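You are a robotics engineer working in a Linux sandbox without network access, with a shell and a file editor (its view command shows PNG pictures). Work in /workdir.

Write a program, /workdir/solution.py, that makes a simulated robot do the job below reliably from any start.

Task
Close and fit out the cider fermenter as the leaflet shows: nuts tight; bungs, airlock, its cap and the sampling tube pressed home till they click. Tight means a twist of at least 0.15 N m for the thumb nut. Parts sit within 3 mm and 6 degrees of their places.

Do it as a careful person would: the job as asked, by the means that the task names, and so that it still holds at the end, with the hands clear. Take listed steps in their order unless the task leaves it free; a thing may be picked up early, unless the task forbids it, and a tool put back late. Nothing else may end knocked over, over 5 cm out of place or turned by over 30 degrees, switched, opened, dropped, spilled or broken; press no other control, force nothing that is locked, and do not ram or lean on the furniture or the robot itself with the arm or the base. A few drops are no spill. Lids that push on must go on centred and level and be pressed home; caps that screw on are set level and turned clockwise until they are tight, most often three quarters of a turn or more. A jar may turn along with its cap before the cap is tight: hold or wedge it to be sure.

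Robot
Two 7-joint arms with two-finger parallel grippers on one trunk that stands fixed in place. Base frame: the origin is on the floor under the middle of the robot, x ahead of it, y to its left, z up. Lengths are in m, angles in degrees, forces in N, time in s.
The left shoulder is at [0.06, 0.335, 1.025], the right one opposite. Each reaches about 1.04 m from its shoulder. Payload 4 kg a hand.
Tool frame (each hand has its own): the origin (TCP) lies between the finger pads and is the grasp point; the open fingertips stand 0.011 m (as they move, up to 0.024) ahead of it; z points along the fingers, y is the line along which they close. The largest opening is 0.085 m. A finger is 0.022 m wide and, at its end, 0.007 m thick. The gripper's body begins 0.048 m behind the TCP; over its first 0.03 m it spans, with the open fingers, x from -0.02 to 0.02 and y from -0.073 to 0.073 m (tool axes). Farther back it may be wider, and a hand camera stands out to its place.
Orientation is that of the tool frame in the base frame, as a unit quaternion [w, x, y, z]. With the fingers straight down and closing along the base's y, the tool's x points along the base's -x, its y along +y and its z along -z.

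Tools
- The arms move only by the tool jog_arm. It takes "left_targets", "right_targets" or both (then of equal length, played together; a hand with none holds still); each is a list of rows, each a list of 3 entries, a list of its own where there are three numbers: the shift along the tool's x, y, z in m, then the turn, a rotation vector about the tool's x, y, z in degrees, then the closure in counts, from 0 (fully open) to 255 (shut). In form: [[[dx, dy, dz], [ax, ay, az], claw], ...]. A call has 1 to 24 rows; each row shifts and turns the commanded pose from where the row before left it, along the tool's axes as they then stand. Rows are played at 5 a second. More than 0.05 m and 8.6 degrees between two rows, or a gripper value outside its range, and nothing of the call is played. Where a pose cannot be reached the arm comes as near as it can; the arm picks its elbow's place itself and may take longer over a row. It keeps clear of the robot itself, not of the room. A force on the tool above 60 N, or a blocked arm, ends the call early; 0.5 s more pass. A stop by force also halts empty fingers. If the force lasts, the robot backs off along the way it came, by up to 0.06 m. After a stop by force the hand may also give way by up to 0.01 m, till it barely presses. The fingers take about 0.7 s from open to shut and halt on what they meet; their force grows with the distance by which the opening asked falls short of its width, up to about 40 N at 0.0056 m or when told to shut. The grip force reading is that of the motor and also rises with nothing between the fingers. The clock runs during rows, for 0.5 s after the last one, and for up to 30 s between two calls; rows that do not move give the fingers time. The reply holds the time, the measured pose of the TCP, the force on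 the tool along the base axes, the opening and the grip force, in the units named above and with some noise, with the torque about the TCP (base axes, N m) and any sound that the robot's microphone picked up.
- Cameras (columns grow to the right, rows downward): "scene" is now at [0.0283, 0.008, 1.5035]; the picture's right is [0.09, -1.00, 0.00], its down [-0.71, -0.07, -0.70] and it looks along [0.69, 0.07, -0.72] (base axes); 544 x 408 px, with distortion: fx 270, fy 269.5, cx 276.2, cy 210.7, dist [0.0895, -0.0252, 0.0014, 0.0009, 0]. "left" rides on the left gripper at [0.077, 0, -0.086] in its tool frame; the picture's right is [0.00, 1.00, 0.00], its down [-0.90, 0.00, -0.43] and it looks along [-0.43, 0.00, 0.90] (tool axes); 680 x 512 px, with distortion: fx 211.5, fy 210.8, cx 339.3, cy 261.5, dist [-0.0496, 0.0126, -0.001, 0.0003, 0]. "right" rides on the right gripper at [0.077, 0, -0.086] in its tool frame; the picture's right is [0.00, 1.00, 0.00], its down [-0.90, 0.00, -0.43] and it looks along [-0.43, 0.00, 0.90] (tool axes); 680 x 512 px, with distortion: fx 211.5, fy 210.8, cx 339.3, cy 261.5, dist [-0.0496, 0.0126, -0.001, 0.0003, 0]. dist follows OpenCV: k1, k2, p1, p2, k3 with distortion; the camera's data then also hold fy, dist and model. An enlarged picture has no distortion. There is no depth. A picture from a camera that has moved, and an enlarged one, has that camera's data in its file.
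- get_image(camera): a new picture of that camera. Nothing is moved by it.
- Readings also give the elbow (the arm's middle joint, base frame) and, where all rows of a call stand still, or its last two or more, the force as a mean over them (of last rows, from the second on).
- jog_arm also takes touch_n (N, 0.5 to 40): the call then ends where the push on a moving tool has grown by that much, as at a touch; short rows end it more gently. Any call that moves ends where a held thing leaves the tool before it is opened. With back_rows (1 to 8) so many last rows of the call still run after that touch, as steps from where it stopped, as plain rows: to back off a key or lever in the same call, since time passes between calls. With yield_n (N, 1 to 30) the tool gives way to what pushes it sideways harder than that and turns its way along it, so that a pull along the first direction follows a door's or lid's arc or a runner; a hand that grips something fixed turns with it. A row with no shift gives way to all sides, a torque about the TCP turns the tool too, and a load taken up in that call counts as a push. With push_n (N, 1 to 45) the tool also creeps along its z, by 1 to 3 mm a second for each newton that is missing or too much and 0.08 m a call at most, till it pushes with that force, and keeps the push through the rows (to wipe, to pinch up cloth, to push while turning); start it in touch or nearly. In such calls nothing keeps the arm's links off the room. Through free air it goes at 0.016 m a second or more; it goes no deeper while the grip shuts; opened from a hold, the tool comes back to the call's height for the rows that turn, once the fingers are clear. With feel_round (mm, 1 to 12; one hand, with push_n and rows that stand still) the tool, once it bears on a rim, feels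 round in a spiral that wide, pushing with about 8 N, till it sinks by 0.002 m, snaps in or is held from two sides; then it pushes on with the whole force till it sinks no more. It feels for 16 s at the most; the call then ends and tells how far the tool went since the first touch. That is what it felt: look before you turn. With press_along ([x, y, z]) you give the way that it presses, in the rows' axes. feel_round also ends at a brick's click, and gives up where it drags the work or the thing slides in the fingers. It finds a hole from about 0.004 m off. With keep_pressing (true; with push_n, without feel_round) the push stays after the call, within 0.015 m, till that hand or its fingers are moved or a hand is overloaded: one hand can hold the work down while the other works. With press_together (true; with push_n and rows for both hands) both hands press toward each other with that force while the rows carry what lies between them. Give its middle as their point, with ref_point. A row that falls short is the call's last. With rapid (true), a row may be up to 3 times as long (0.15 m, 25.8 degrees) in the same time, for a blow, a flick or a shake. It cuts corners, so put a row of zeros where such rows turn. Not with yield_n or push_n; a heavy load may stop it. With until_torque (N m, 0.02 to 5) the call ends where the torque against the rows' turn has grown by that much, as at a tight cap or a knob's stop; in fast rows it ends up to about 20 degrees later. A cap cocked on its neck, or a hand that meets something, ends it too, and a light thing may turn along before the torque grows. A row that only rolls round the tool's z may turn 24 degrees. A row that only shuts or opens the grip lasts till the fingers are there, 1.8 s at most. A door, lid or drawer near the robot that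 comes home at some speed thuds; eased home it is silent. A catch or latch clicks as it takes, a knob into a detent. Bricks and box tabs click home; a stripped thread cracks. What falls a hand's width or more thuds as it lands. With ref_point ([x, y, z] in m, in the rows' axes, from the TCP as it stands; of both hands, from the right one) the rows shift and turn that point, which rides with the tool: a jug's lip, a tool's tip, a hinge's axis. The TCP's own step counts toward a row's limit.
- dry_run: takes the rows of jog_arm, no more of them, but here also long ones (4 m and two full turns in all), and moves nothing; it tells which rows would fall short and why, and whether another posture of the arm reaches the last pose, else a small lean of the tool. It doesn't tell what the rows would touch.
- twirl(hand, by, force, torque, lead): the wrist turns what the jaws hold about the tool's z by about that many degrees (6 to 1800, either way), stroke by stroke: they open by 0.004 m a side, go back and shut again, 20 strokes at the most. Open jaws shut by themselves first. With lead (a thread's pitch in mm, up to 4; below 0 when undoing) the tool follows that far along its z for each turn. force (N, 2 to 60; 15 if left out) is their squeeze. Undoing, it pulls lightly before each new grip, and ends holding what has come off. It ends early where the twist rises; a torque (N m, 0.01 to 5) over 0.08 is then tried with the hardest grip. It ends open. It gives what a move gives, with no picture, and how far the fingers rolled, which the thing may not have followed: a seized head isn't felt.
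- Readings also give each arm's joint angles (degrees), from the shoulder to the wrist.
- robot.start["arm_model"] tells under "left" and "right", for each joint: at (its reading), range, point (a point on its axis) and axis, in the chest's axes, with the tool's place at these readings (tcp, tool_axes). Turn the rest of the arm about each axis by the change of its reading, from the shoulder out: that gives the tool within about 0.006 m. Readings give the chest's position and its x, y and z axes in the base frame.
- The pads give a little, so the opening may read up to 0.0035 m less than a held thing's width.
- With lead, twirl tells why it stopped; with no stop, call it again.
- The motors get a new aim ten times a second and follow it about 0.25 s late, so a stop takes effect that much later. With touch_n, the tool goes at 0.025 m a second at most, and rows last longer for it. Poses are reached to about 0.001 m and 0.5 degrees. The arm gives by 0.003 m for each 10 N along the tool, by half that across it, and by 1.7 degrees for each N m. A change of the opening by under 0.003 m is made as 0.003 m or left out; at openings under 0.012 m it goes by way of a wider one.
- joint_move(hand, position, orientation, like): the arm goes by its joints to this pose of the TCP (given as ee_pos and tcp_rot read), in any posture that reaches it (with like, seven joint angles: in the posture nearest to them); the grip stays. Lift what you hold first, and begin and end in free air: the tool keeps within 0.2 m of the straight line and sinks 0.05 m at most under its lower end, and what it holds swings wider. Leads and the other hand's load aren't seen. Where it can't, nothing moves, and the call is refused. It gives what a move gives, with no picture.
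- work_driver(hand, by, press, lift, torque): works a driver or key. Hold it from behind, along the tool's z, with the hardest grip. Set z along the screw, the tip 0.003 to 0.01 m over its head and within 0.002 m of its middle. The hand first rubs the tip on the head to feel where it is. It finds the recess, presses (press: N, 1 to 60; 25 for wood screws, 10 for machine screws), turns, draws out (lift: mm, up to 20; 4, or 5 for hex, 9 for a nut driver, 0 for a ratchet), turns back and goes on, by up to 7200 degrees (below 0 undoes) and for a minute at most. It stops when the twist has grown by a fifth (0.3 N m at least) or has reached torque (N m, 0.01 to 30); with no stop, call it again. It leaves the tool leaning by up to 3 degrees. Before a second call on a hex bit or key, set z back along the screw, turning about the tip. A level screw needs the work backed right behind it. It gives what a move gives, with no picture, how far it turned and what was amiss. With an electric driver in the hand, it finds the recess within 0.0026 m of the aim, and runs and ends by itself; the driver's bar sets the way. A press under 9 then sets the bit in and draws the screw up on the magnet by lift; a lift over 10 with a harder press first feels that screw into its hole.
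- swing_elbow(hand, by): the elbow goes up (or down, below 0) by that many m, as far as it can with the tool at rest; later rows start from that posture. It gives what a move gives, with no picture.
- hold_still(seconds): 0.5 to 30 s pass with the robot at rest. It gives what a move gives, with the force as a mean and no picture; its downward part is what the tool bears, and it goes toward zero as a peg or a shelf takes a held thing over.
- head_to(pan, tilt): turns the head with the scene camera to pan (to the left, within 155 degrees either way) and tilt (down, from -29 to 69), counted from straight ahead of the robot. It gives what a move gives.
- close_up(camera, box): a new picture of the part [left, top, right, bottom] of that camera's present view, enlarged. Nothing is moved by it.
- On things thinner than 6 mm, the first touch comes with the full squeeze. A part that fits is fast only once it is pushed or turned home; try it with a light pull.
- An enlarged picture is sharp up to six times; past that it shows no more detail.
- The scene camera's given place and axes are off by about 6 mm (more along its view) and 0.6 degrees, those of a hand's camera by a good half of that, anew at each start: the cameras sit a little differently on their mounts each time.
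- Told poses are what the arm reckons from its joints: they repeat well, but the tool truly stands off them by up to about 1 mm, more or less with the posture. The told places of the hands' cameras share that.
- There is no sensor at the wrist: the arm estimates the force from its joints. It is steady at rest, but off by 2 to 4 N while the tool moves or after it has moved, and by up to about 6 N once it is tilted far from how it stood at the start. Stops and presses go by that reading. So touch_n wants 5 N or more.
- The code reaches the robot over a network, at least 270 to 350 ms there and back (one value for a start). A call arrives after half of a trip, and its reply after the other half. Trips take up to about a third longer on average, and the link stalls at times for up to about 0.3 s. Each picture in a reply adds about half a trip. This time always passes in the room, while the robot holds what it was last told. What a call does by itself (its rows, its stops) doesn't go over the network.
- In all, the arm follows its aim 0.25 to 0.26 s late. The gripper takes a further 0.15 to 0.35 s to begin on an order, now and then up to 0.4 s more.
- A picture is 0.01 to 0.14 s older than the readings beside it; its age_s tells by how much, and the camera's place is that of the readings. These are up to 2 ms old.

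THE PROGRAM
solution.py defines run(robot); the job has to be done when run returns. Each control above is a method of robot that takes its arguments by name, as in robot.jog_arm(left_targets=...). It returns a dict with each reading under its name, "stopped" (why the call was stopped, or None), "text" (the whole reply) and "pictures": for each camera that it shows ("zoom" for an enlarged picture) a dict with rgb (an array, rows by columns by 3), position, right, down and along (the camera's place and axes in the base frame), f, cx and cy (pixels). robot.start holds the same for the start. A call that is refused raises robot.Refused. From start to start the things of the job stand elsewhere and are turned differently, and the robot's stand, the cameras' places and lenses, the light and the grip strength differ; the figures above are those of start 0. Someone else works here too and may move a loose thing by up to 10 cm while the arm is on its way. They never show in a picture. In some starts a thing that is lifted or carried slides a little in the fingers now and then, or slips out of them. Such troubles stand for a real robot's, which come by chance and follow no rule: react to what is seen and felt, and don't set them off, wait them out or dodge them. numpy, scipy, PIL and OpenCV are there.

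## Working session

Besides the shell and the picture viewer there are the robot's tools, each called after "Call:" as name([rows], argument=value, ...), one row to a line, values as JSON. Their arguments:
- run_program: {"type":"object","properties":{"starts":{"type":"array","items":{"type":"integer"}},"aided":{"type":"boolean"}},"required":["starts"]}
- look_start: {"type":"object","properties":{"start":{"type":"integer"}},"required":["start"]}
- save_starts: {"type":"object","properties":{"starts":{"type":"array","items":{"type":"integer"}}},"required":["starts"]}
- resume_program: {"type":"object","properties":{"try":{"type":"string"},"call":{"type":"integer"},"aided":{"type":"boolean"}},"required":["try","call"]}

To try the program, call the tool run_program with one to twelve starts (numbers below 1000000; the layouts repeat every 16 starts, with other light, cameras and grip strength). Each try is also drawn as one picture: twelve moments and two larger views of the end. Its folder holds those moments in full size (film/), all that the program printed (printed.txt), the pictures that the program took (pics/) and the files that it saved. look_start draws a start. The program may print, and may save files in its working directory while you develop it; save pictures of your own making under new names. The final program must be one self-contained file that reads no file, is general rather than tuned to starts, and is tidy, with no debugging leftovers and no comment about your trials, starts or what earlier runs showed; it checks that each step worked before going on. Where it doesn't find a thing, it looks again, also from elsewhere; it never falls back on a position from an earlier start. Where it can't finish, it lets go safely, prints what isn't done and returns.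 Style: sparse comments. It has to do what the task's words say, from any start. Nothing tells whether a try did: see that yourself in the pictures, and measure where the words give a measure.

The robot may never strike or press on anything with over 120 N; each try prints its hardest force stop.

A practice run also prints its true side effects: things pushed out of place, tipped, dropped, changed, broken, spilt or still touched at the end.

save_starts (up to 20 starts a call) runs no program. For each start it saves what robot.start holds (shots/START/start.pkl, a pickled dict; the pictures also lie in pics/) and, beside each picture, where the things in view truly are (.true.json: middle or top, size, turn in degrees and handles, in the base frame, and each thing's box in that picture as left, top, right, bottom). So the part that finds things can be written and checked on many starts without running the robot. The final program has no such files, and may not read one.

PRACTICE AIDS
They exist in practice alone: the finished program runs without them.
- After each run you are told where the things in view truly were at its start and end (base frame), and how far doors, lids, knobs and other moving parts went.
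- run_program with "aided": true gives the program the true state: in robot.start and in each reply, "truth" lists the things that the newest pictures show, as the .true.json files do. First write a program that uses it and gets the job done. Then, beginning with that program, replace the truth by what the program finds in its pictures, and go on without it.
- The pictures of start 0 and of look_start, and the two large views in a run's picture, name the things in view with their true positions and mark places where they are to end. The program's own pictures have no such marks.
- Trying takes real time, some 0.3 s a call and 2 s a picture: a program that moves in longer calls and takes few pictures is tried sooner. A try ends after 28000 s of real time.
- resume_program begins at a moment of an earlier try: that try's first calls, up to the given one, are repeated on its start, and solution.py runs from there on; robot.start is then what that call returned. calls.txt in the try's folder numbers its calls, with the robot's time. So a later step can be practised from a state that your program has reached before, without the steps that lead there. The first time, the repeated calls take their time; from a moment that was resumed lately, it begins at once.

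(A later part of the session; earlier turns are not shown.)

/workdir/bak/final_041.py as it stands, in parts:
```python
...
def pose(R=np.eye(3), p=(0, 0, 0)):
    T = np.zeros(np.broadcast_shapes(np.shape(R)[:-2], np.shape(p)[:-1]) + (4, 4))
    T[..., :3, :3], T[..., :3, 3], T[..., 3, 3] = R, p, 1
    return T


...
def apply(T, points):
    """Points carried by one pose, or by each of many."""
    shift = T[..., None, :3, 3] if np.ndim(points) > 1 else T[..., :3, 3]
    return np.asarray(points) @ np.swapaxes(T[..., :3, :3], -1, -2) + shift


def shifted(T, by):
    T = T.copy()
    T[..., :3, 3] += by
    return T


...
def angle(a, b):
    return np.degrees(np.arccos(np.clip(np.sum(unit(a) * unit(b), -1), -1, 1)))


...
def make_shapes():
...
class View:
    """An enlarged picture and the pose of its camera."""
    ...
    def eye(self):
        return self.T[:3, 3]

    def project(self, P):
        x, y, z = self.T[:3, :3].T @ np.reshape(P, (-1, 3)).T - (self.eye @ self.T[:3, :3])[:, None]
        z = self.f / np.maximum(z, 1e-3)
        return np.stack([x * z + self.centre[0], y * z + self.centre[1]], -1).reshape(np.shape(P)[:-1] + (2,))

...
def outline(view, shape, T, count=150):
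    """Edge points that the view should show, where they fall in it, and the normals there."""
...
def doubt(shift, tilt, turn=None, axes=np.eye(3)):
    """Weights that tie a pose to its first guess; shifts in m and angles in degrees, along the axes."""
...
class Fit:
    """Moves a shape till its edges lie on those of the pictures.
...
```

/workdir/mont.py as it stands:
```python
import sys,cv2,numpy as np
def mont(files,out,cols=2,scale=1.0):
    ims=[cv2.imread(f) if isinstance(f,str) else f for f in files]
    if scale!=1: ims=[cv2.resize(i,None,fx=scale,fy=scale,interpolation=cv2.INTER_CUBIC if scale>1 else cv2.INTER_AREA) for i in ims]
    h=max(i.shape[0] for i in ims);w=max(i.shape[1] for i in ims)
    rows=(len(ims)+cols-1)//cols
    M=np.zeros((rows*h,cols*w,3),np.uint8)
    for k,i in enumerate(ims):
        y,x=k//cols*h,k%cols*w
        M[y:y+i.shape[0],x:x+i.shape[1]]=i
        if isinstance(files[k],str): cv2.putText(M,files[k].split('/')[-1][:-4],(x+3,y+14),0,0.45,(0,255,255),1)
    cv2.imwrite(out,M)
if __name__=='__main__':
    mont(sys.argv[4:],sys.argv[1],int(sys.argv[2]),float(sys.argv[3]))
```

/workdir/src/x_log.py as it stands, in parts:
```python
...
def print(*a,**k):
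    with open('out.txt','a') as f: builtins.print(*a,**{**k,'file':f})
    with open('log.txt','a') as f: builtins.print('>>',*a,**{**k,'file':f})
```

```bash
cd /workdir
ls runs/042_start239 runs/042_start239/film; ls runs/042_start239/pics | grep png | tail -60 | tr '\n' ' '; echo; grep -n -i "bell" solution.py | head -60
```

```text
runs/042_start239:
calls.txt
film
film.png
pics
printed.txt
solution.py

runs/042_start239/film:
00_0s.png
01_40s.png
02_71s.png
03_107s.png
04_173s.png
05_244s.png
06_306s.png
07_578s.png
08_817s.png
09_1118s.png
10_1310s.png
11_1485s.png
404_zoom.png 406_zoom.png 408_zoom.png 409_zoom.png 412_zoom.png 413_zoom.png 421_zoom.png 422_zoom.png 426_zoom.png 428_zoom.png 432_zoom.png 443_zoom.png 445_zoom.png 447_zoom.png 448_zoom.png 451_zoom.png 452_zoom.png 456_zoom.png 457_zoom.png 460_zoom.png 463_zoom.png 469_zoom.png 479_zoom.png 481_zoom.png 483_zoom.png 484_zoom.png 487_zoom.png 488_zoom.png 498_zoom.png 499_zoom.png 501_zoom.png 503_zoom.png 508_zoom.png 520_zoom.png 522_zoom.png 524_zoom.png 525_zoom.png 527_zoom.png 530_zoom.png 535_zoom.png 536_zoom.png 539_zoom.png 540_zoom.png 543_zoom.png 546_zoom.png 551_zoom.png 563_zoom.png 565_zoom.png 567_zoom.png 568_zoom.png 570_zoom.png 573_zoom.png 578_zoom.png 579_zoom.png 589_zoom.png 590_zoom.png 592_zoom.png 594_zoom.png 595_zoom.png 596_zoom.png 
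484:    bell = [(6.6, 1.2), (8.4, 0), (8.8, 0), (9.3, 0.4), (9.3, 33.4), (0, 33.4), (0, 30.3), (6.6, 30.3)]
497:        "bell": Shape(Round(bell, "green", lines=[(9.3, 30.3)], quiet=(1, 7))),
536:        "bell": Fitting("airlock body", UP * 0.0435, 26, 21, [(17, 33, 18.8)], [(0, 17, 18.8)], lean=70, drop=3),
1524:    PLAINEST_FIRST = (*BOARDS, "lid", "seal ring", "red bung", "blue bung", "yellow bung", "airlock cap", "bell", *NUTS,
1592:        if name in ("bell", "airlock cap") and mouth_sign(views, shape, fit.T) < 0:
```

View /workdir/runs/042_start239/film.png

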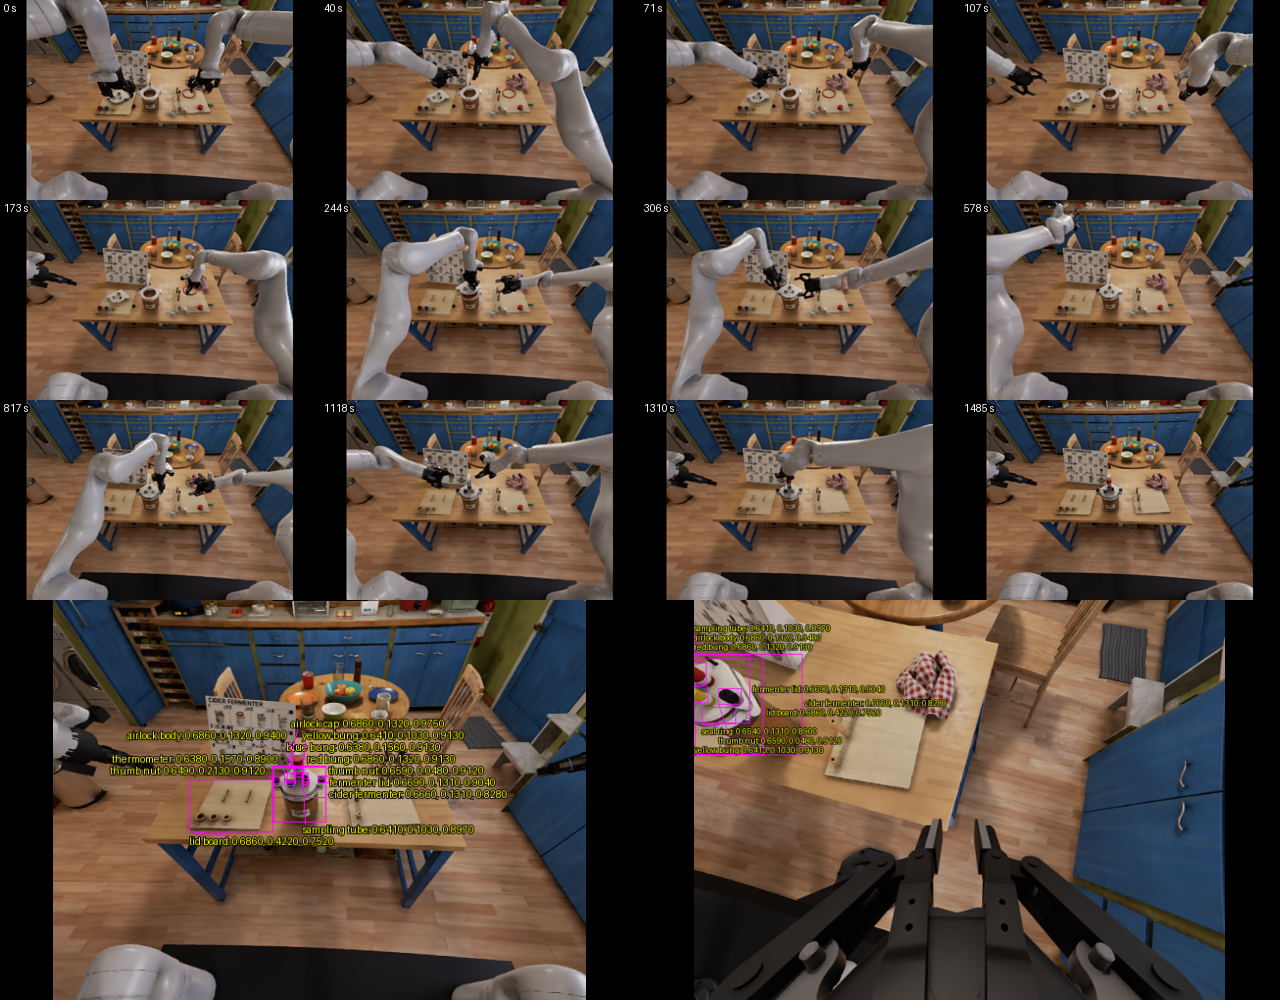

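```bash
cd /workdir && sed -n 478,545p solution.py; grep -n "def is_home" -A48 solution.py; grep -n "def release" -A32 solution.py; grep -n "def enter" -A75 solution.py
```

```text
def make_shapes():
    jar = make_jar()
    nut = Shape(Round([(3.3, 0), (7, 0), (7, 6), (3.3, 6)], "brass", quiet=(3,)),
                Round([(3.3, 6), (12.9, 6), (12.9, 18), (3.3, 18)], "black", quiet=(0,)))
    body = [(0, 0), (2.4, 0), (4, 2.6), (4, 23), (6.7, 23), (16, 29), (16, 66), (14.5, 66), (14.5, 32), (4, 32),
            (4, 71.2), (2.6, 74), (0, 74)]
    bell = [(6.6, 1.2), (8.4, 0), (8.8, 0), (9.3, 0.4), (9.3, 33.4), (0, 33.4), (0, 30.3), (6.6, 30.3)]
    dial = [(0, 104), (18.9, 104), (18.9, 115), (17.9, 116), (0, 116)]
    shapes = {
        "jar": jar,
        "studs": Shape(*jar.pieces[5::2]),
        "lid board": make_board([((x, -95), r, bore, 25) for x, r, bore in HOLDERS.values()], [(-50, 30), (50, 30)]),
        "airlock board": make_board([((-95, 0), 11, 4.5, 80), ((-95, 90), 9.6, 2.8, 80), ((-95, -90), 11.5, 4.8, 34)]),
        "lid": make_lid(),
        "seal ring": Shape(Round([(50.3, 0), (60.2, 0), (60.2, 8.8), (50.3, 8.8)], "orange")),
        "airlock cap": Shape(Round([(16.4, 0), (19.5, 0), (19.5, 22.6), (18.1, 24), (0, 24), (0, 21), (16.4, 21)], "red")),
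        "red bung": make_bung("red", 15, 4.45),
        "blue bung": make_bung("blue", 12.9, 2.4),
        "yellow bung": make_bung("yellow", 11.3, 3.9),
        "bell": Shape(Round(bell, "green", lines=[(9.3, 30.3)], quiet=(1, 7))),
        "sampling tube": Shape(Round([(0, 0), (2.4, 0), (3.5, 2.5), (3.5, 88), (0, 88)], quiet=(3,)),
                               Round([(0, 88), (8, 88), (8, 107), (5, 110), (0, 110)], "black"),
                               Round([(0, 110), (3.6, 110), (3.6, 114.5), (2.6, 120), (0, 120)])),
        "airlock body": Shape(Round(body, "pale", quiet=(2, 8, 9, 10), lines=[(16, 32)])),
        "thermometer": Shape(Round([(0, 0), (1.2, 0), (1.95, 2.5), (1.95, 95), (0, 95)], "pale", quiet=(2,)),
                             rod(6.2, 95, 104), Round(dial, "pale", lines=[(17, 116)], quiet=(3,))),
    }
    return {**shapes, **{name: nut for name in NUTS}}


class Fitting:
    """Where a part belongs on the one that takes it, how deep it goes in, and where it may be held.

    Bands are (bottom, top, width) or (bottom, top, width, x, y); spares serve only to pass the part to the other hand.
    The fingers stay above the part's level "keep", and let go of it "drop" above its place; it may stick "rest" above that.
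    A part that clicks home has a level and an opening at which the fingertips can press on it."""

    def __init__(self, parent, at, entry, keep, bands, spares=(), lean=60, drop=0.0, rest=0.0, pressed=()):
        self.parent, self.at, self.entry, self.keep = parent, pose(p=at), entry / 1000, keep / 1000
        self.bands, self.spares, self.lean, self.drop, self.rest = list(bands), list(spares), lean, drop / 1000, rest / 1000
        self.pressed = [size / 1000 for size in pressed]


def make_fittings():
    collars = [(8.1, 18.5, 2 * PORTS[c][1], *port_at(c)[:2] * 1000) for c in PORTS]
    fittings = {
        "seal ring": Fitting("jar", UP * SEAT, 3, 1.5, [(0, 8.8, 11.2, 0, 54.6)], lean=30, drop=2.5),
        "lid": Fitting("jar", UP * LID_LEVEL, 20.4, 8.1, collars, lean=40),
    }
    for name, stud in zip(NUTS, STUDS):
        fittings[name] = Fitting("jar", stud + UP * (LID_LEVEL + LID_PLATE), 9.4, 0, [(6, 18, 27)], [(0, 6, 14)], lean=20, rest=6)
    for colour, head in (("red", 30), ("blue", 25.8), ("yellow", 22.6)):
        fittings[colour + " bung"] = Fitting("lid", port_at(colour) + UP * (PORT_TOP - PLUG), 14, 14.5, [(14, 26, head)],
                                             [(5, 14, 2 * PORTS[colour][2])], rest=11.5, pressed=(27, 13))
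    stem = [(z, z + 28, 4) for z in (12, 40, 68)]
    fittings.update({
        "airlock body": Fitting("red bung", UP * 0.0036, 23.4, 24, [(29, 50, 32), (45, 66, 32)], [(3, 23, 8)],
                                rest=18, pressed=(66, 24)),
        "bell": Fitting("airlock body", UP * 0.0435, 26, 21, [(17, 33, 18.8)], [(0, 17, 18.8)], lean=70, drop=3),
        "airlock cap": Fitting("airlock body", UP * 0.0595, 6.5, -5, [(0, 23, 39)], rest=5, pressed=(24, 13)),
        "thermometer": Fitting("blue bung", UP * -0.068, 95, 96, [(104, 116, 38)], stem, lean=70),
        "sampling tube": Fitting("yellow bung", UP * -0.062, 89, 89, [(88, 107, 16)], [(z, z + 28, 7) for z in (30, 58)],
                                 rest=8, pressed=(120, 0)),
    })
    return fittings


# ---------------------------------------------------------------- fitting shapes to pictures
2573:    def is_home(self, name):
2574-        """Checks a part's seat from where the hands are and, if that leaves doubt, from two sides."""
2575-        shape, home = self.shapes[name], self.home(name)
2576-        target = apply(home, UP * (shape.height + self.fittings[name].entry) / 2)
2577-        spread = max(min(shape.radius, 0.1) + 0.02, 0.04)
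2578-        thing, near = Thing(name, shape, home), max(0.17, 2.1 * spread)
2579-        for careful in (False, True):
2580-            views = [] if careful else self.pictures(HANDS, target, spread)
2581-            while len(views) < 1 + careful:
2582-                views.append(self.watch(self.free_hand(target), thing, (45, 57, 68), [near, near + 0.06], spread, views, target))
2583-            try:
2584-                seen = self.inspect(name, views)
2585-            except JarLost:
2586-                if careful:
2587-                    raise
2588-                continue
2589-            if seen and self.fits(name, 1.25 if careful else 1):
2590-                return True
2591-        if not seen:
2592-            self.things.pop(name, None)
2593-            self.find(name, target)
2594-        return False
2595-
2596-
2597-# ---------------------------------------------------------------- the job
2598-
2599-MISHAPS = (Trouble, ArithmeticError, LookupError, ValueError, cv2.error)
2600-
2601-
2602-class Job(Placer):
2603-    """Goes through the leaflet's steps, and tries a step again where it fails."""
2604-
2605-    ATTEMPTS = 9
2606-
2607-    def __init__(self, robot):
2608-        super().__init__(robot)
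2609-        self.doubts = []
2610-
2611-    def survey(self):
2612-        for hand in HANDS:
2613-            self.park(hand)
2614-        self.find_jar()
2615-        self.calibrate()
2616-        self.survey_table()
2617-        for name in self.BOARDS:
2618-            if name not in self.things:
2619-                self.find(name)
2620-
2621-    def share_out_nuts(self):
2240:    def release(self, hand, back=0.05):
2241-        """Leaves the load where it is."""
2242-        load = self.held[hand]
2243-        self.things[load.name] = Thing(load.name, load.shape, self.tool(hand) @ load.T)
2244-        if back:
2245-            self.let_go(hand, back)
2246-        self.held[hand], self.claims[hand] = None, []
2247-
2248-    def pass_over(self, giver):
2249-        """Hands the load to the other hand; where it sits otherwise than was planned for, the meeting is planned anew."""
2250-        taker, load = OTHER[giver], self.held[giver]
2251-        fingers = Gripper(self.widths[giver]).skin()
2252-        for _ in range(3):
2253-            plan = self.meeting(giver, load.name, inv(load.T), self.widths[giver], self.offers(taker, load.name))
2254-            if plan[0] == np.inf:
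2255-                break
2256-            _, B, width, T, giving, taking = plan
2257-            self.travel(giver, T @ inv(load.T), giving)
2258-            self.check_load(giver)
2259-            self.open_to(taker, MAX_GAP)
2260-            thing, views = Thing(load.name, load.shape, self.tool(giver) @ load.T), []
2261-            for _ in range(2):
2262-                views.append(self.watch(taker, thing, (30, 60, 90), [0.2, 0.25], load.shape.radius + 0.02, views))
2263-            self.check_load(giver)
2264-            thing.T = self.gauge(giver, views + self.pictures([giver], thing.points)).T
2265-            hand = Gripper(width + 2 * PLAY, tip=fingertip(width))
2266-            grips = pose(rot(UP, np.array([0.0, 5, -5, 10, -10]) * load.shape.round)) @ B
2267-            tight = [hand.tightness(apply(inv(load.T @ G), fingers), 0.8) + 0.03 * k for k, G in enumerate(grips)]
2268-            if min(tight) < np.inf:
2269-                self.seize(taker, thing, grips[np.argmin(tight)], width, taking)
2270-                self.let_go(giver, 0.07)
2271-                self.check_load(taker)
2272-                return taker
2467:    def enter(self, hand):
2468-        """Puts the load into its place as far as it goes without force."""
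2469-        name, used = self.held[hand].name, []
2470-        for attempt in range(3):
2471-            used = self.line_up(hand, used)
2472-            self.lower(hand, attempt > 0)
2473-            self.glance(hand)
2474-            if self.is_in(name):
2475-                return
2476-            self.draw_out(hand)
2477-        raise Trouble(f"the {name} does not go in")
2478-
2479-    def draw_out(self, hand):
2480-        rise = self.fittings[self.held[hand].name].entry + 0.012 - self.height(hand)
2481-        self.slide(hand, shifted(self.aims[hand], UP * max(rise, 0)), step=0.005)
2482-
2483-    def bear_down(self, hand, push, rows=10, **options):
2484-        along = self.tool(hand)[:3, :3].T @ -UP
2485-        return self.play(hand, self.still(hand, rows), push_n=push, press_along=along.tolist(), **options)
2486-
2487-    def press(self, hand, room):
2488-        """Pushes straight down, harder and harder, till something clicks or the tool has gone that far."""
2489-        start = self.tool(hand)[2, 3]
2490-        for push in (10, 15, 20, 25, 30, 35, 40, 45, 45):
2491-            reply = self.bear_down(hand, push, yield_n=2)
2492-            if self.clicked or reply["stopped"] or start - self.tool(hand)[2, 3] > room:
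2493-                break
2494-        self.bear_down(hand, 1.5, 14, yield_n=2)
2495-
2496-    def thumb(self, name):
2497-        """Presses a part home with the fingertips."""
2498-        thing, (level, gap) = self.things[name], self.fittings[name].pressed
2499-        tilts = np.array([0, 5, -5, 10, -10, 15, -15, 20, -20, 27, -27, 35, -35.0])
2500-        R = np.array([tool_axes(0.0, tilt) for tilt in tilts])
2501-        edges = np.column_stack([-min(gap, 0.011) * np.sign(R[:, 2, 0].round(3)), 0 * tilts, 0 * tilts + fingertip(gap)])
2502-        G = pose(R, UP * (level + 0.005) - np.einsum("kij,kj->ki", R, edges))
2503-        grips = Grips(G, np.full(len(G), gap - 2 * PLAY), (tilts / 15) ** 2, np.arange(len(G)))
2504-        options = [(cost, hand, site[1], site[2]) for hand in HANDS
2505-                   for cost, _, (site,) in ranked(grips, [Site(self, hand, grips, thing, UP * 0.02, self.floor, (name,))])]
2506-        if not options:
2507-            raise Trouble(f"the {name} cannot be reached to press it")
2508-        _, hand, tool, joints = min(options, key=lambda o: o[0])
2509-        self.close_in(hand, thing, inv(thing.T) @ tool, gap - 2 * PLAY, joints)
2510-        self.slide(hand, shifted(self.aims[hand], UP * -0.01), step=0.0015, touch_n=6)
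2511-        self.press(hand, self.offset(name)[1] + 0.006)
2512-        self.slide(hand, shifted(self.aims[hand], UP * 0.012), step=0.01)
2513-        self.draw_back(hand, 0.04)
2514-
2515-    def upright_grips(self, name):
2516-        """Hand, pose and posture to hold a nut on its stud as upright as the arms reach."""
2517-        place, found = self.things[name].T[:3, 3] + UP * (0.005 + fingertip(0.027)), []
2518-        for hand in HANDS:
2519-            arm = self.arms[hand]
2520-            for lean in range(9):
2521-                R = tool_axes(azimuth(place - arm.shoulder), float(lean)) @ rot(UP, np.arange(-90, 91, 30.0))
2522-                joints, cost = arm.solve(pose(R, place))
2523-                if arm.slack(backed(pose(R[0], place), 0.03)) > 0.004:
2524-                    found.append((cost.min() + lean / 2, hand, pose(R[cost.argmin()], place), joints[cost.argmin()]))
2525-        if min((f[0] for f in found), default=np.inf) == np.inf:
2526-            raise Trouble(f"the {name} is out of reach")
2527-        return min(found, key=lambda f: f[0])[1:]
2528-
2529-    def screw(self, hand, name):
2530-        """Turns a nut that sits on its stud till it is tight."""
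2531-        if hand is None or angle(self.tool(hand)[:3, 2], -UP) > 6:
2532-            if hand:
2533-                self.release(hand)
2534-            hand, tool, joints = self.upright_grips(name)
2535-            self.seize(hand, self.things[name], inv(self.things[name].T) @ tool, 0.027, joints)
2536-        self.release(hand, 0)
2537-        self.claims[hand] = [self.joints(hand) * (1, 1, 1, 1, 1, 1, 0) + (0, 0, 0, 0, 0, 0, q) for q in range(-150, 151, 60)]
2538-        self.make_way(OTHER[hand])
2539-        rolled = 0
2540-        while rolled < 3600:
2541-            reply = self.call("twirl", hand=hand, by=1800, force=20, torque=NUT_TORQUE, lead=1.0)
2542-            self.aims[hand] = self.tool(hand)
```

```bash
cd /workdir && P=runs/042_start239/pics; python3 mont.py /tmp/m239.png 6 0.3 $(for n in 421 422 426 428 432 443 445 447 448 451 452 456 457 460 463 469 479 481 483 484 487 488 498 499; do echo $P/${n}_zoom.png; done); cat off.py | head -60
```

```text
import glob,json,pickle,sys,time
for f in sorted(glob.glob('/workdir/src/[a-m]_*.py')): exec(compile(open(f).read(),f,'exec'))
exec(open('/workdir/dev.py').read())
np.set_printoptions(precision=4,suppress=True,linewidth=200)
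RUNS={s%16:f'runs/00{7 if s<40 else 8}_start{s}/' for s in range(32,48)}; RUNS[16]='runs/008_start53/'
NM={'cider fermenter':'jar','fermenter lid':'lid','airlock bell':'bell'}
def ldview(f,white=None):
    p=loadpic(f); c=p['camera']
    return View(c,p,np.eye(4),[(Gripper(g,h!=c),np.array(T)) for h,(g,T) in zip(HANDS,p['hands'])],p.get('white') if white is None else white)
class Mock:
    class Refused(Exception): pass
    def __init__(s,n): s.start=pickle.load(open(f'/workdir/shots/{n%16}/start.pkl','rb'))
def truth(s): return json.load(open(f'/workdir/sv/s{5 if s==16 else s}_truth.json'))
def survey(s):
    d=RUNS[s]; st=pickle.load(open(d+'state.pkl','rb'))
    g=Hands(Mock(5 if s==16 else s)); g.things['jar']=Thing('jar',g.shapes['jar'],st['jar2']); g.table=st['jar2'][2,3]
    V=[ldview(d+f'v{k:02d}') for k in range(st['first'],st['n'])]
    for v in V:
        v.T=v.T@inv(st['mounts'][v.camera])@st['mounts2'][v.camera]; v.white=st['whites2'][v.camera]
    return g,V
def against(s,name,T,shape):
    tn={v:k for k,v in NM.items()}.get(name,name); tn='thumb nut' if name in NUTS else tn
    c=[t for t in truth(s) if t['name']==tn]
    if not c: return 'no truth'
    mid=apply(T,shape.middle); t=min(c,key=lambda t:norm(mid-t['centre']))
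    e=(mid-t['centre'])*1000; tilt=angle(T[:3,2],UP)
    bad=norm(e)>4 or abs(tilt-t['tilt'])>10
    return f"err {e.round(1)} tilt {tilt:.0f}/{t['tilt']}"+('' if shape.round else f" yaw {azimuth(T[:3,0]):.0f}/{t['yaw']}")+('  <<<<<<<<' if bad else '')
def known(s,g):
    for n,T in pickle.load(open(f'/tmp/th{s}.pkl','rb')).items(): g.things[n]=Thing(n,g.shapes[n],T)

def load_ck(f):
    d=pickle.load(open(f,'rb'))
    class R:
        start=d['start0']
        class Refused(Exception): pass
    g=Job(R); th,he=d.pop('things'),d.pop('held'); g.__dict__.update(d)
    g.things={n:Thing(n,g.shapes[n],T) for n,T in th.items()}; g.held={h:t and Thing(t[0],g.shapes[t[0]],t[1]) for h,t in he.items()}
    if not isinstance(g.clutter,dict):
        C=g.clutter; tall=set(map(tuple,C[C[:,2]>g.table+0.06,:2].round(4))); k=np.array([tuple(p) in tall for p in C[:,:2].round(4)],bool)
        g.clutter={'cloth':C[~k],'sheet':C[k]}
    return g
def views_of(R,a,b):
    out=[]
    for f in sorted(glob.glob(R+'p????.png')):
        n=int(f[-8:-4])
        if a<=n<=b: v=ldview(f); v.n=n; out.append(v)
    return out
def cks(R): return sorted(int(f.split('_')[-1][:-4]) for f in glob.glob(R+'ck_*.pkl'))
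def topmap(V,z,x0,x1,y0,y1,cell=0.0008):
    X,Y=np.meshgrid(np.arange(x1,x0,-cell),np.arange(y1,y0,-cell),indexing='ij'); out=[]
    for v in V:
        uv=v.project(np.stack([X,Y,0*X+z],-1)).astype(np.float32); m=cv2.remap(v.rgb[:,:,::-1],uv[...,0],uv[...,1],cv2.INTER_LINEAR)
        cv2.putText(m,str(getattr(v,'n','')),(3,14),0,0.5,(0,255,255),1); out.append(m)
    return out
def verbose():
    f0=Eyes.try_pose
    def t(self,name,T,views,*a,**k):
        f=f0(self,name,T,views,*a,**k)
        if f: print(f'   try {name} from {apply(T,f.shape.middle).round(3)} ax {T[:3,2].round(2)} -> {apply(f.T,f.shape.middle).round(4)} ax {f.T[:3,2].round(2)} shares {np.round(f.shares,2)} col {f.colour:.2f} merit {f.merit:.2f}')
```

View /tmp/m239.png

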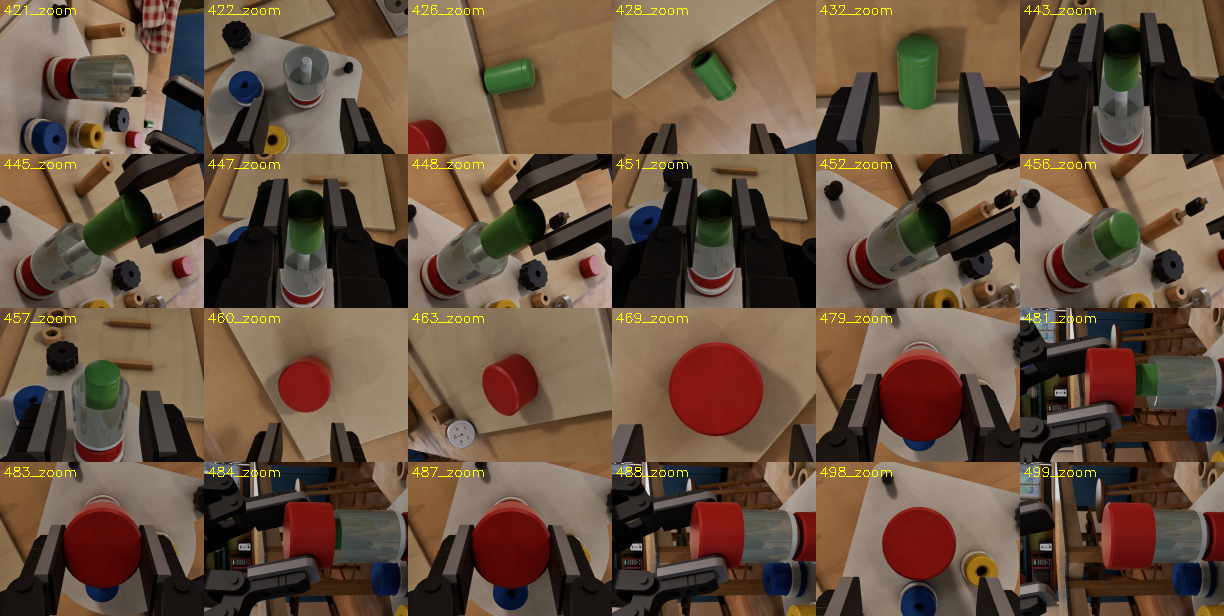

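```bash
cd /workdir && P=runs/042_start239/pics; python3 mont.py /tmp/m239b.png 3 0.7 $(for n in 456 457 481 484 488 499; do echo $P/${n}_zoom.png; done); cat $P/456_zoom.json; echo; cat $P/457_zoom.json; echo; grep -n "def fits" -B14 -A10 solution.py; grep -n "def inspect" -A40 solution.py; grep -n "^def fit_\|^def refine\|^class Fit\b\|^class Fit:\|^def " solution.py | sed -n 1,80p
```

```text
{"position": [0.6651, 0.251, 1.1136], "right": [-0.3864, -0.6889, 0.6132], "down": [-0.8784, 0.4777, -0.017], "along": [-0.2812, -0.5452, -0.7898], "f": 1036.4, "cx": 415.0, "cy": 712.7, "age_s": 0.121}
{"position": [0.6916, 0.0111, 1.1083], "right": [0.9977, 0.0608, 0.027], "down": [0.0613, -0.6862, -0.7248], "along": [-0.0255, 0.7249, -0.6885], "f": 1129.3, "cx": 347.0, "cy": 174.6, "age_s": 0.127}
2556-
2557-        def fitted(T, shift, tilt):
2558-            ties = doubt(shift, tilt, 0.1 if shape.round else tilt / 3)
2559-            return Fit(shape, T, views, ties, (2, 1.2, 0.7, 0.5, 0.4), slack=0.3, count=250)
2560-
2561-        starts = [shifted(home, UP * z) for z in (0, 0.003, 0.007)] + [t.T for t in self.things.values() if t.name == name]
2562-        fits = [fitted(T, 0.003, 3) for T in starts]
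2563-        if max(f.share for f in fits) < 0.55:
2564-            fits += [fitted(home_in(shape, shifted(home, UP * z), views, 0.008), 0.005, 10) for z in (0.003, 0.012, 0.02)]
2565-        fit = max(fits, key=lambda f: f.share - 0.05 * (f in fits[len(starts):]))
2566-        colour = np.sum([np.hstack(agreement(view, shape, fit.T[None], 0.002, True)[1:]) for view in views], 0)
2567-        self.things[name] = Thing(name, shape, fit.T)
2568-        return fit.share > (0.35 if colour[0] > 0.3 * colour[1] else 0.6)
2569-
2570:    def fits(self, name, leeway):
2571-        return bool(np.all(np.abs(self.offset(name)) < np.array([0.002, 0.002, 4]) * leeway))
2572-
2573-    def is_home(self, name):
2574-        """Checks a part's seat from where the hands are and, if that leaves doubt, from two sides."""
2575-        shape, home = self.shapes[name], self.home(name)
2576-        target = apply(home, UP * (shape.height + self.fittings[name].entry) / 2)
2577-        spread = max(min(shape.radius, 0.1) + 0.02, 0.04)
2578-        thing, near = Thing(name, shape, home), max(0.17, 2.1 * spread)
2579-        for careful in (False, True):
2580-            views = [] if careful else self.pictures(HANDS, target, spread)
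2550:    def inspect(self, name, views):
2551-        """Looks how a part sits in its place; tells whether it was seen there."""
2552-        shape = self.shapes[name]
2553-        self.register(views, name)
2554-        self.screen(views, name)
2555-        home = self.home(name)
2556-
2557-        def fitted(T, shift, tilt):
2558-            ties = doubt(shift, tilt, 0.1 if shape.round else tilt / 3)
2559-            return Fit(shape, T, views, ties, (2, 1.2, 0.7, 0.5, 0.4), slack=0.3, count=250)
2560-
2561-        starts = [shifted(home, UP * z) for z in (0, 0.003, 0.007)] + [t.T for t in self.things.values() if t.name == name]
2562-        fits = [fitted(T, 0.003, 3) for T in starts]
2563-        if max(f.share for f in fits) < 0.55:
2564-            fits += [fitted(home_in(shape, shifted(home, UP * z), views, 0.008), 0.005, 10) for z in (0.003, 0.012, 0.02)]
2565-        fit = max(fits, key=lambda f: f.share - 0.05 * (f in fits[len(starts):]))
2566-        colour = np.sum([np.hstack(agreement(view, shape, fit.T[None], 0.002, True)[1:]) for view in views], 0)
2567-        self.things[name] = Thing(name, shape, fit.T)
2568-        return fit.share > (0.35 if colour[0] > 0.3 * colour[1] else 0.6)
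2569-
2570-    def fits(self, name, leeway):
2571-        return bool(np.all(np.abs(self.offset(name)) < np.array([0.002, 0.002, 4]) * leeway))
2572-
2573-    def is_home(self, name):
2574-        """Checks a part's seat from where the hands are and, if that leaves doubt, from two sides."""
2575-        shape, home = self.shapes[name], self.home(name)
2576-        target = apply(home, UP * (shape.height + self.fittings[name].entry) / 2)
2577-        spread = max(min(shape.radius, 0.1) + 0.02, 0.04)
2578-        thing, near = Thing(name, shape, home), max(0.17, 2.1 * spread)
2579-        for careful in (False, True):
2580-            views = [] if careful else self.pictures(HANDS, target, spread)
2581-            while len(views) < 1 + careful:
2582-                views.append(self.watch(self.free_hand(target), thing, (45, 57, 68), [near, near + 0.06], spread, views, target))
2583-            try:
2584-                seen = self.inspect(name, views)
2585-            except JarLost:
2586-                if careful:
2587-                    raise
2588-                continue
2589-            if seen and self.fits(name, 1.25 if careful else 1):
2590-                return True
42:def unit(v):
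47:def norm(v):
51:def rot(axis, degrees):
55:def rotvec(R):
59:def pose(R=np.eye(3), p=(0, 0, 0)):
65:def inv(T):
69:def apply(T, points):
75:def shifted(T, by):
81:def turned(T, R, about):
85:def angle(a, b):
89:def align(a, b):
97:def heading(degrees):
102:def azimuth(v):
106:def tool_axes(towards, tilt):
111:def between(A, B, s):
118:def spin(axis, a):
232:def along_outline(corners, spacing):
410:def arc(centre, radius, first, last, count=9):
414:def rod(radius, bottom, top, **more):
418:def eared_disc(radius, ear, stud, pin):
436:def port_at(colour):
440:def make_jar():
454:def make_lid():
464:def make_board(posts, rails=()):
471:def make_bung(colour, head, bore):
478:def make_shapes():
521:def make_fittings():
564:def sample(image, uv):
665:def outline(view, shape, T, count=150):
678:def nearest_edges(view, uv, normals, reach):
698:def doubled(normals):
702:def best_shift(view, shape, T, reach, depth=0.0):
719:def twist(T, change, about):
723:def doubt(shift, tilt, turn=None, axes=np.eye(3)):
732:class Fit:
829:def agreement(view, shape, poses, blur, screened=False):
847:def colour_factor(share):
851:def mouth_sign(views, shape, T):
864:def attitudes(shape, fallen=False):
877:def sight(towards, slant):
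883:def spots(views, shape, supports, count, fallen=False):
918:def likelihood(views, shape, poses, blur):
923:def guesses(views, shape, spot, supports, fallen=False):
946:def distinct(shape, found, count):
955:def home_in(shape, T, views, reach=0.006, tilts=True):
974:def along_lines(view, shape, floor):
992:def fingertip(gap):
1043:def hand_balls(gap):
1381:def backed(T, by):
1385:def in_line(G):
1492:def ranked(grips, sites, tries=70, patience=3):
1516:def on_table(P):
2752:def run(robot):
```

View /tmp/m239b.png

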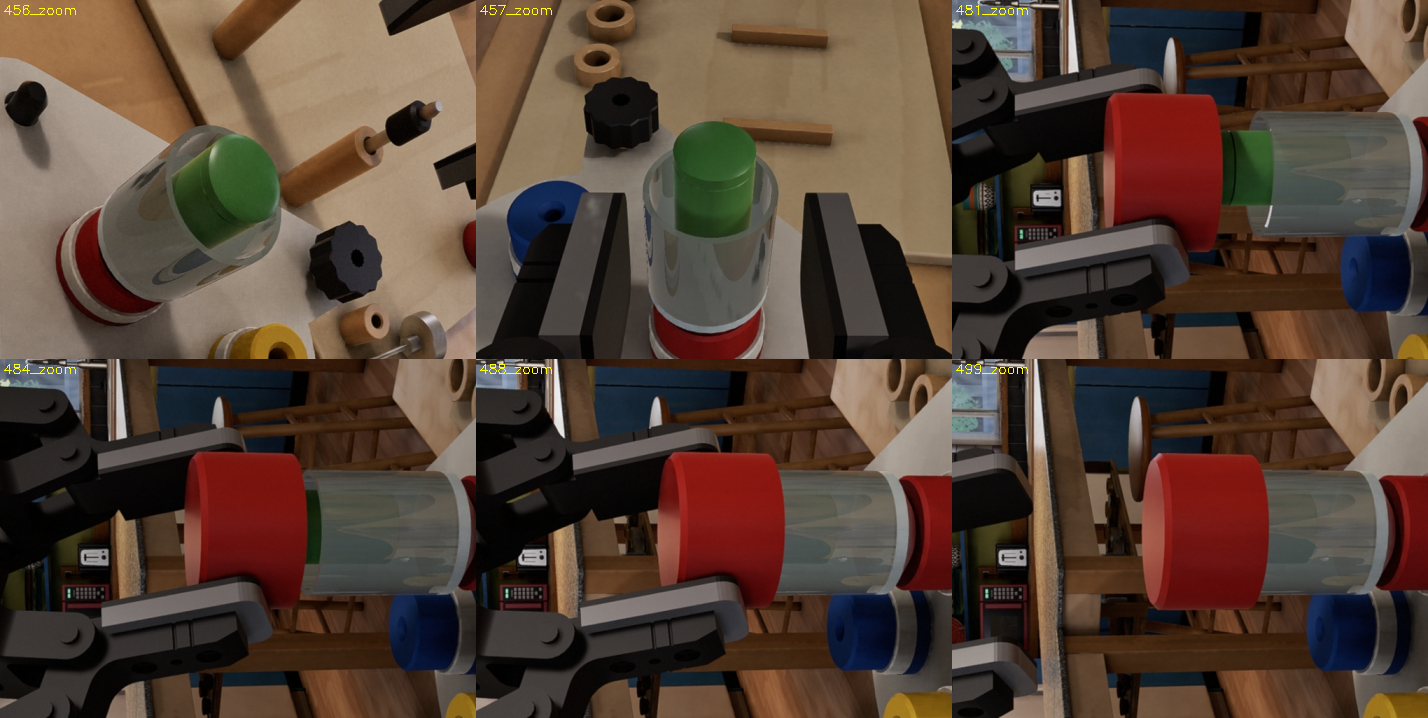

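```bash
cd /workdir && python3 -c "
import json;t=json.load(open('sv/s0_truth.json'));print(t[3])"; ls shots/0 shots/0/pics; python3 -c "
import json,glob
t=json.load(open(glob.glob('/workdir/shots/0/pics/*scene.true.json')[0]));print(json.dumps(t)[:900])"; cat runs/042_start239/pics/481_zoom.json; echo; cat runs/042_start239/pics/484_zoom.json; echo; sed -n 405,547p runs/042_start239/calls.txt | awk '{printf "%s %s %s | ", $1,$2,$4} END {print ""}'; sed -n 560,600p solution.py; sed -n 732,760p solution.py; grep -n "def offset" -A10 solution.py
```

```text
{'name': 'airlock bell', 'centre': [0.708, -0.318, 0.767], 'size': [0.019, 0.019, 0.034], 'yaw': 42.0, 'tilt': 0, 'foot_top_z': [0.75, 0.784]}
shots/0:
pics
start.pkl

shots/0/pics:
000_left.json
000_left.png
000_left.true.json
000_right.json
000_right.png
000_right.true.json
000_scene.json
000_scene.png
000_scene.true.json
{"time_s": 0.0, "things": [{"name": "cider fermenter", "centre": [0.728, 0.057, 0.828], "size": [0.194, 0.164, 0.175], "yaw": -101.0, "tilt": 0, "foot_top_z": [0.74, 0.915], "box": [254, 173, 309, 235]}, {"name": "seal ring", "centre": [0.881, -0.321, 0.752], "size": [0.12, 0.12, 0.009], "yaw": -46.0, "tilt": 8, "foot_top_z": [0.738, 0.767], "box": [366, 190, 390, 207]}, {"name": "fermenter lid", "centre": [0.805, 0.382, 0.771], "size": [0.194, 0.159, 0.019], "yaw": -90.0, "tilt": 0, "foot_top_z": [0.762, 0.781], "box": [183, 192, 221, 211]}, {"name": "airlock bell", "centre": [0.708, -0.318, 0.767], "size": [0.019, 0.019, 0.034], "yaw": 42.0, "tilt": 0, "foot_top_z": [0.75, 0.784], "box": [381, 221, 388, 231]}, {"name": "thermometer", "centre": [0.69, -0.217, 0.761], "size": [0.038, 0.038, 0.116], "yaw": 20.0, "tilt": 81, "foot_top_z": [0.729, 0.794], "box": [341, 219, 373, 234]}, {"nam
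{"position": [0.7936, -0.0568, 1.022], "right": [0.0845, -0.1461, -0.9857], "down": [-0.8167, -0.577, 0.0155], "along": [-0.5709, 0.8036, -0.1681], "f": 1263.1, "cx": 345.0, "cy": 383.3, "age_s": 0.124}
{"position": [0.7936, -0.0569, 1.0221], "right": [0.0846, -0.1463, -0.9856], "down": [-0.8167, -0.5769, 0.0155], "along": [-0.5708, 0.8036, -0.1683], "f": 1263.1, "cx": 345.0, "cy": 383.3, "age_s": 0.109}
405 1174.0 close_up | 406 1176.4 jog_arm | 407 1178.3 jog_arm | 408 1178.6 close_up | 409 1179.1 close_up | 410 1182.3 joint_move | 411 1184.2 joint_move | 412 1184.6 close_up | 413 1187.5 joint_move | 414 1189.4 joint_move | 415 1189.8 close_up | 416 1192.9 jog_arm | 417 1197.3 joint_move | 418 1200.0 joint_move | 419 1203.0 joint_move | 420 1204.2 jog_arm | 421 1204.5 close_up | 422 1206.2 jog_arm | 423 1208.9 jog_arm | 424 1210.7 jog_arm | 425 1211.9 jog_arm | 426 1213.7 jog_arm | 427 1216.5 joint_move | 428 1217.9 joint_move | 429 1219.2 jog_arm | 430 1221.2 jog_arm | 431 1221.5 close_up | 432 1226.9 joint_move | 433 1227.3 close_up | 434 1229.4 jog_arm | 435 1229.9 close_up | 436 1230.4 close_up | 437 1232.3 jog_arm | 438 1235.4 jog_arm | 439 1235.8 close_up | 440 1236.3 close_up | 441 1239.9 jog_arm | 442 1242.7 jog_arm | 443 1245.6 jog_arm | 444 1248.4 jog_arm | 445 1251.2 jog_arm | 446 1254.8 jog_arm | 447 1256.5 jog_arm | 448 1258.1 jog_arm | 449 1258.4 close_up | 450 1258.9 close_up | 451 1263.1 joint_move | 452 1263.5 close_up | 453 1267.9 joint_move | 454 1268.2 close_up | 455 1274.8 jog_arm | 456 1281.0 joint_move | 457 1284.0 joint_move | 458 1285.1 jog_arm | 459 1285.4 close_up | 460 1286.9 jog_arm | 461 1289.5 jog_arm | 462 1291.3 jog_arm | 463 1292.6 jog_arm | 464 1294.3 jog_arm | 465 1299.9 joint_move | 466 1303.5 joint_move | 467 1306.5 joint_move | 468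 1307.7 jog_arm | 469 1309.5 jog_arm | 470 1309.9 close_up | 471 1313.9 joint_move | 472 1314.2 close_up | 473 1317.2 jog_arm | 474 1317.5 close_up | 475 1318.0 close_up | 476 1319.8 jog_arm | 477 1320.1 close_up | 478 1323.2 joint_move | 479 1326.2 joint_move | 480 1326.5 close_up | 481 1330.3 jog_arm | 482 1336.0 jog_arm | 483 1341.6 jog_arm | 484 1346.6 jog_arm | 485 1346.9 close_up | 486 1347.3 close_up | 487 1349.8 jog_arm | 488 1351.7 jog_arm | 489 1352.2 close_up | 490 1352.7 close_up | 491 1355.6 joint_move | 492 1357.9 joint_move | 493 1358.2 close_up | 494 1363.4 joint_move | 495 1365.9 joint_move | 496 1366.2 close_up | 497 1369.5 jog_arm | 498 1372.5 joint_move | 499 1374.3 joint_move | 500 1375.3 jog_arm | 501 1375.6 close_up | 502 1377.1 jog_arm | 503 1379.7 jog_arm | 504 1381.4 jog_arm | 505 1384.2 jog_arm | 506 1385.9 jog_arm | 507 1387.8 joint_move | 508 1389.8 joint_move | 509 1391.8 joint_move | 510 1393.0 jog_arm | 511 1394.2 jog_arm | 512 1394.6 close_up | 513 1398.0 joint_move | 514 1398.3 close_up | 515 1401.4 jog_arm | 516 1401.7 close_up | 517 1402.2 close_up | 518 1404.1 jog_arm | 519 1404.4 close_up | 520 1407.9 joint_move | 521 1411.1 joint_move | 522 1411.4 close_up | 523 1415.4 jog_arm | 524 1421.0 jog_arm | 525 1426.6 jog_arm | 526 1430.9 jog_arm | 527 1431.2 close_up | 528 1431.7 close_up | 529 1435.5 jog_arm | 530 1438.3 jog_arm | 531 1441.1 jog_arm | 532 1443.9 jog_arm | 533 1446.8 jog_arm | 534 1450.5 jog_arm | 535 1452.1 jog_arm | 536 1454.0 jog_arm | 537 1454.3 close_up | 538 1454.8 close_up | 539 1460.0 joint_move | 540 1460.3 close_up | 541 1463.3 joint_move | 542 1463.6 close_up | 543 1465.7 close_up | 544 1466.2 close_up | 545 1479.5 joint_move | 546 1485.0 joint_move | 
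}
MAP_CORNER, MAP_SIZE = np.array([0.42, -0.75]), np.array([0.75, 1.5])


def sample(image, uv):
    uv = uv.astype(np.float32)
    flat = uv.reshape(len(uv), -1, 2)
    out = cv2.remap(image, flat[..., 0], flat[..., 1], cv2.INTER_LINEAR, borderMode=cv2.BORDER_REPLICATE)
    return out.reshape(uv.shape[:-1] + image.shape[2:])


class View:
    """An enlarged picture and the pose of its camera."""

    def __init__(self, camera, picture, mount, hands=(), white=None):
        self.camera, self.rgb, self.white = camera, picture["rgb"], white
        self.hands = self.screens = list(hands)
        axes = np.column_stack([picture[k] for k in ("right", "down", "along")])
        self.T = pose(Rotation.from_matrix(axes).as_matrix(), picture["position"]) @ mount
        self.f, self.centre = picture["f"], np.array([picture["cx"], picture["cy"]])
        self.size = np.array(self.rgb.shape[1::-1])
        self.tone = cv2.GaussianBlur(np.log(self.rgb.astype(np.float32) + 20), (0, 0), 0.7)
        self.grains, self.masks = {}, {}

    @property
    def eye(self):
        return self.T[:3, 3]

    def project(self, P):
        x, y, z = self.T[:3, :3].T @ np.reshape(P, (-1, 3)).T - (self.eye @ self.T[:3, :3])[:, None]
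        z = self.f / np.maximum(z, 1e-3)
        return np.stack([x * z + self.centre[0], y * z + self.centre[1]], -1).reshape(np.shape(P)[:-1] + (2,))

    def ray(self, uv):
        xy = (uv - self.centre) / self.f
        return unit(np.concatenate([xy, np.ones_like(xy[..., :1])], -1) @ self.T[:3, :3].T)

    def on_level(self, uv, z):
        d = self.ray(uv)
        return self.eye + d * (z - self.eye[2]) / np.minimum(d[..., 2:], -1e-3)

class Fit:
    """Moves a shape till its edges lie on those of the pictures.

    Each view may shift a little; with mounts, the cameras' seats are corrected too."""

    SLACK = {"left": 0.0005, "right": 0.0005, "scene": 0.002}

    def __init__(self, shape, T, views, ties, reaches=(3, 2, 1.2, 0.7, 0.5, 0.5), slack=1.0, mounts=None,
                 search=0.0, count=150):
        self.shape, self.views, self.T = shape, views, T
        cameras = sorted({v.camera for v in views}) if mounts else []
        size = 6 + 3 * len(views) + 6 * len(cameras)
        shifts = [slice(6 + 3 * k, 9 + 3 * k) for k in range(len(views))]
        seats = {c: slice(size - 6 * k - 6, size - 6 * k) for k, c in enumerate(cameras)}
        prior, x = np.zeros((size, size)), np.zeros(size)
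        prior[:6, :6] = ties
        for view, k in zip(views, shifts):
            prior[k, k] = np.eye(3) / (slack * self.SLACK[view.camera]) ** 2
        for camera, k in seats.items():
            prior[k, k] = doubt(0.006, 0.6) if camera == "scene" else doubt(0.003, 0.35)
        told = [v.T for v in views]
        if search:
            for view, k in zip(views, shifts):
                for reach in (search, search / 3):
                    x[k] -= best_shift(view, shape, shifted(T, -x[k]), reach, reach)
                view.T = shifted(view.T, x[k])
        for reach in reaches:
            H, g = prior.copy(), -prior @ x
            for view, k in zip(views, shifts):
2362:    def offset(self, name):
2363-        """How far a part is beside its place and above it, and how much it is tilted or turned."""
2364-        hand = next((h for h in HANDS if self.held[h] and self.held[h].name == name), None)
2365-        off = inv(self.home(name)) @ (self.tool(hand) @ self.held[hand].T if hand else self.things[name].T)
2366-        shape = self.shapes[name]
2367-        shift = apply(off, shape.middle) - shape.middle
2368-        return norm(shift[:2]), shift[2], angle(off[:3, 2], UP) if shape.round else np.degrees(norm(rotvec(off[:3, :3])))
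2369-
2370-    def height(self, hand):
2371-        return self.offset(self.held[hand].name)[1]
2372-
```

```bash
cd /workdir && cat > /tmp/bell239.py <<'EOF'
import sys,json,numpy as np,cv2
sys.path.insert(0,'/workdir')
import importlib.util
spec=importlib.util.spec_from_file_location('S','/workdir/bak/final_041.py'); S=importlib.util.module_from_spec(spec); spec.loader.exec_module(S)
np.set_printoptions(precision=2,suppress=True)
sh=S.make_shapes(); P='/workdir/runs/042_start239/pics/'
def ld(n,c):
    p=json.load(open(P+f'{n}_zoom.json')); p['rgb']=cv2.imread(P+f'{n}_zoom.png')[:,:,::-1].copy()
    return S.View(c,p,np.eye(4))
body=S.pose(p=np.array([0.686,0.132,0.940])-sh['airlock body'].middle)
out=[]
def draw(v,shape,T,img,col):
    o=S.outline(v,shape,T,400)
    uv=v.project(o[0]) if o[0].shape[-1]==3 else o[0]
    for u in uv: cv2.circle(img,tuple(int(round(x)) for x in u),1,col,-1)
for group in ([(456,'left'),(457,'right')],[(456,'left'),(457,'right'),(481,'left')]):
    V=[ld(*g) for g in group]
    for v in V:
        best=None
        for dx in (-.003,0,.003):
          for dy in (-.003,0,.003):
            for dz in (-.003,0,.003):
              T=S.shifted(body,np.array([dx,dy,dz]))
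              f=S.Fit(sh['airlock body'],T,[v],S.doubt(0.004,0.3,0.1),(3,2,1.2,.7,.5,.4),slack=0.01,count=300)
              if best is None or f.share>best.share: best=f
        v.T=S.shifted(v.T,body[:3,3]-best.T[:3,3]); print('view shift',(body[:3,3]-best.T[:3,3])*1000,'share',round(best.share,2))
    home=S.shifted(body,S.UP*0.0435-S.UP*0.003)
    res=[]
    for dy in (-.002,0,.002,.003):
      for dz in (0,.003):
        f=S.Fit(sh['bell'],S.shifted(home,np.array([0,dy,dz])),V,S.doubt(0.004,5,0.1),(2,1.2,.7,.5,.4),slack=0.01,count=300)
        res.append(f)
    f=max(res,key=lambda f:f.share)
    print('bell middle - body axis mm',(S.apply(f.T,sh['bell'].middle)-np.array([0.686,0.132,0.964]))*1000,'axis',f.T[:3,2],'tilt',round(S.angle(f.T[:3,2],S.UP),1),'share',round(f.share,2))
for v in V:
    img=v.rgb[:,:,::-1].copy(); draw(v,sh['airlock body'],body,img,(255,255,0)); draw(v,sh['bell'],f.T,img,(255,0,255)); out.append(img)
cv2.imwrite('/tmp/b239.png',np.hstack(out))
EOF
python3 /tmp/bell239.py
```

```text
view shift [ 0.76 -3.46 -3.07] share 0.63
view shift [ 0.14 -3.78  0.64] share 0.59
bell middle - body axis mm [ 0.6   2.26 -0.87] axis [ 0.   -0.02  1.  ] tilt 1.0 share 0.54
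view shift [ 0.76 -3.46 -3.07] share 0.63
view shift [ 0.14 -3.78  0.64] share 0.59
view shift [-0.77 -2.39  1.07] share 0.63
bell middle - body axis mm [ 0.57  2.15 -0.75] axis [ 0.01 -0.01  1.  ] tilt 0.5 share 0.51
```

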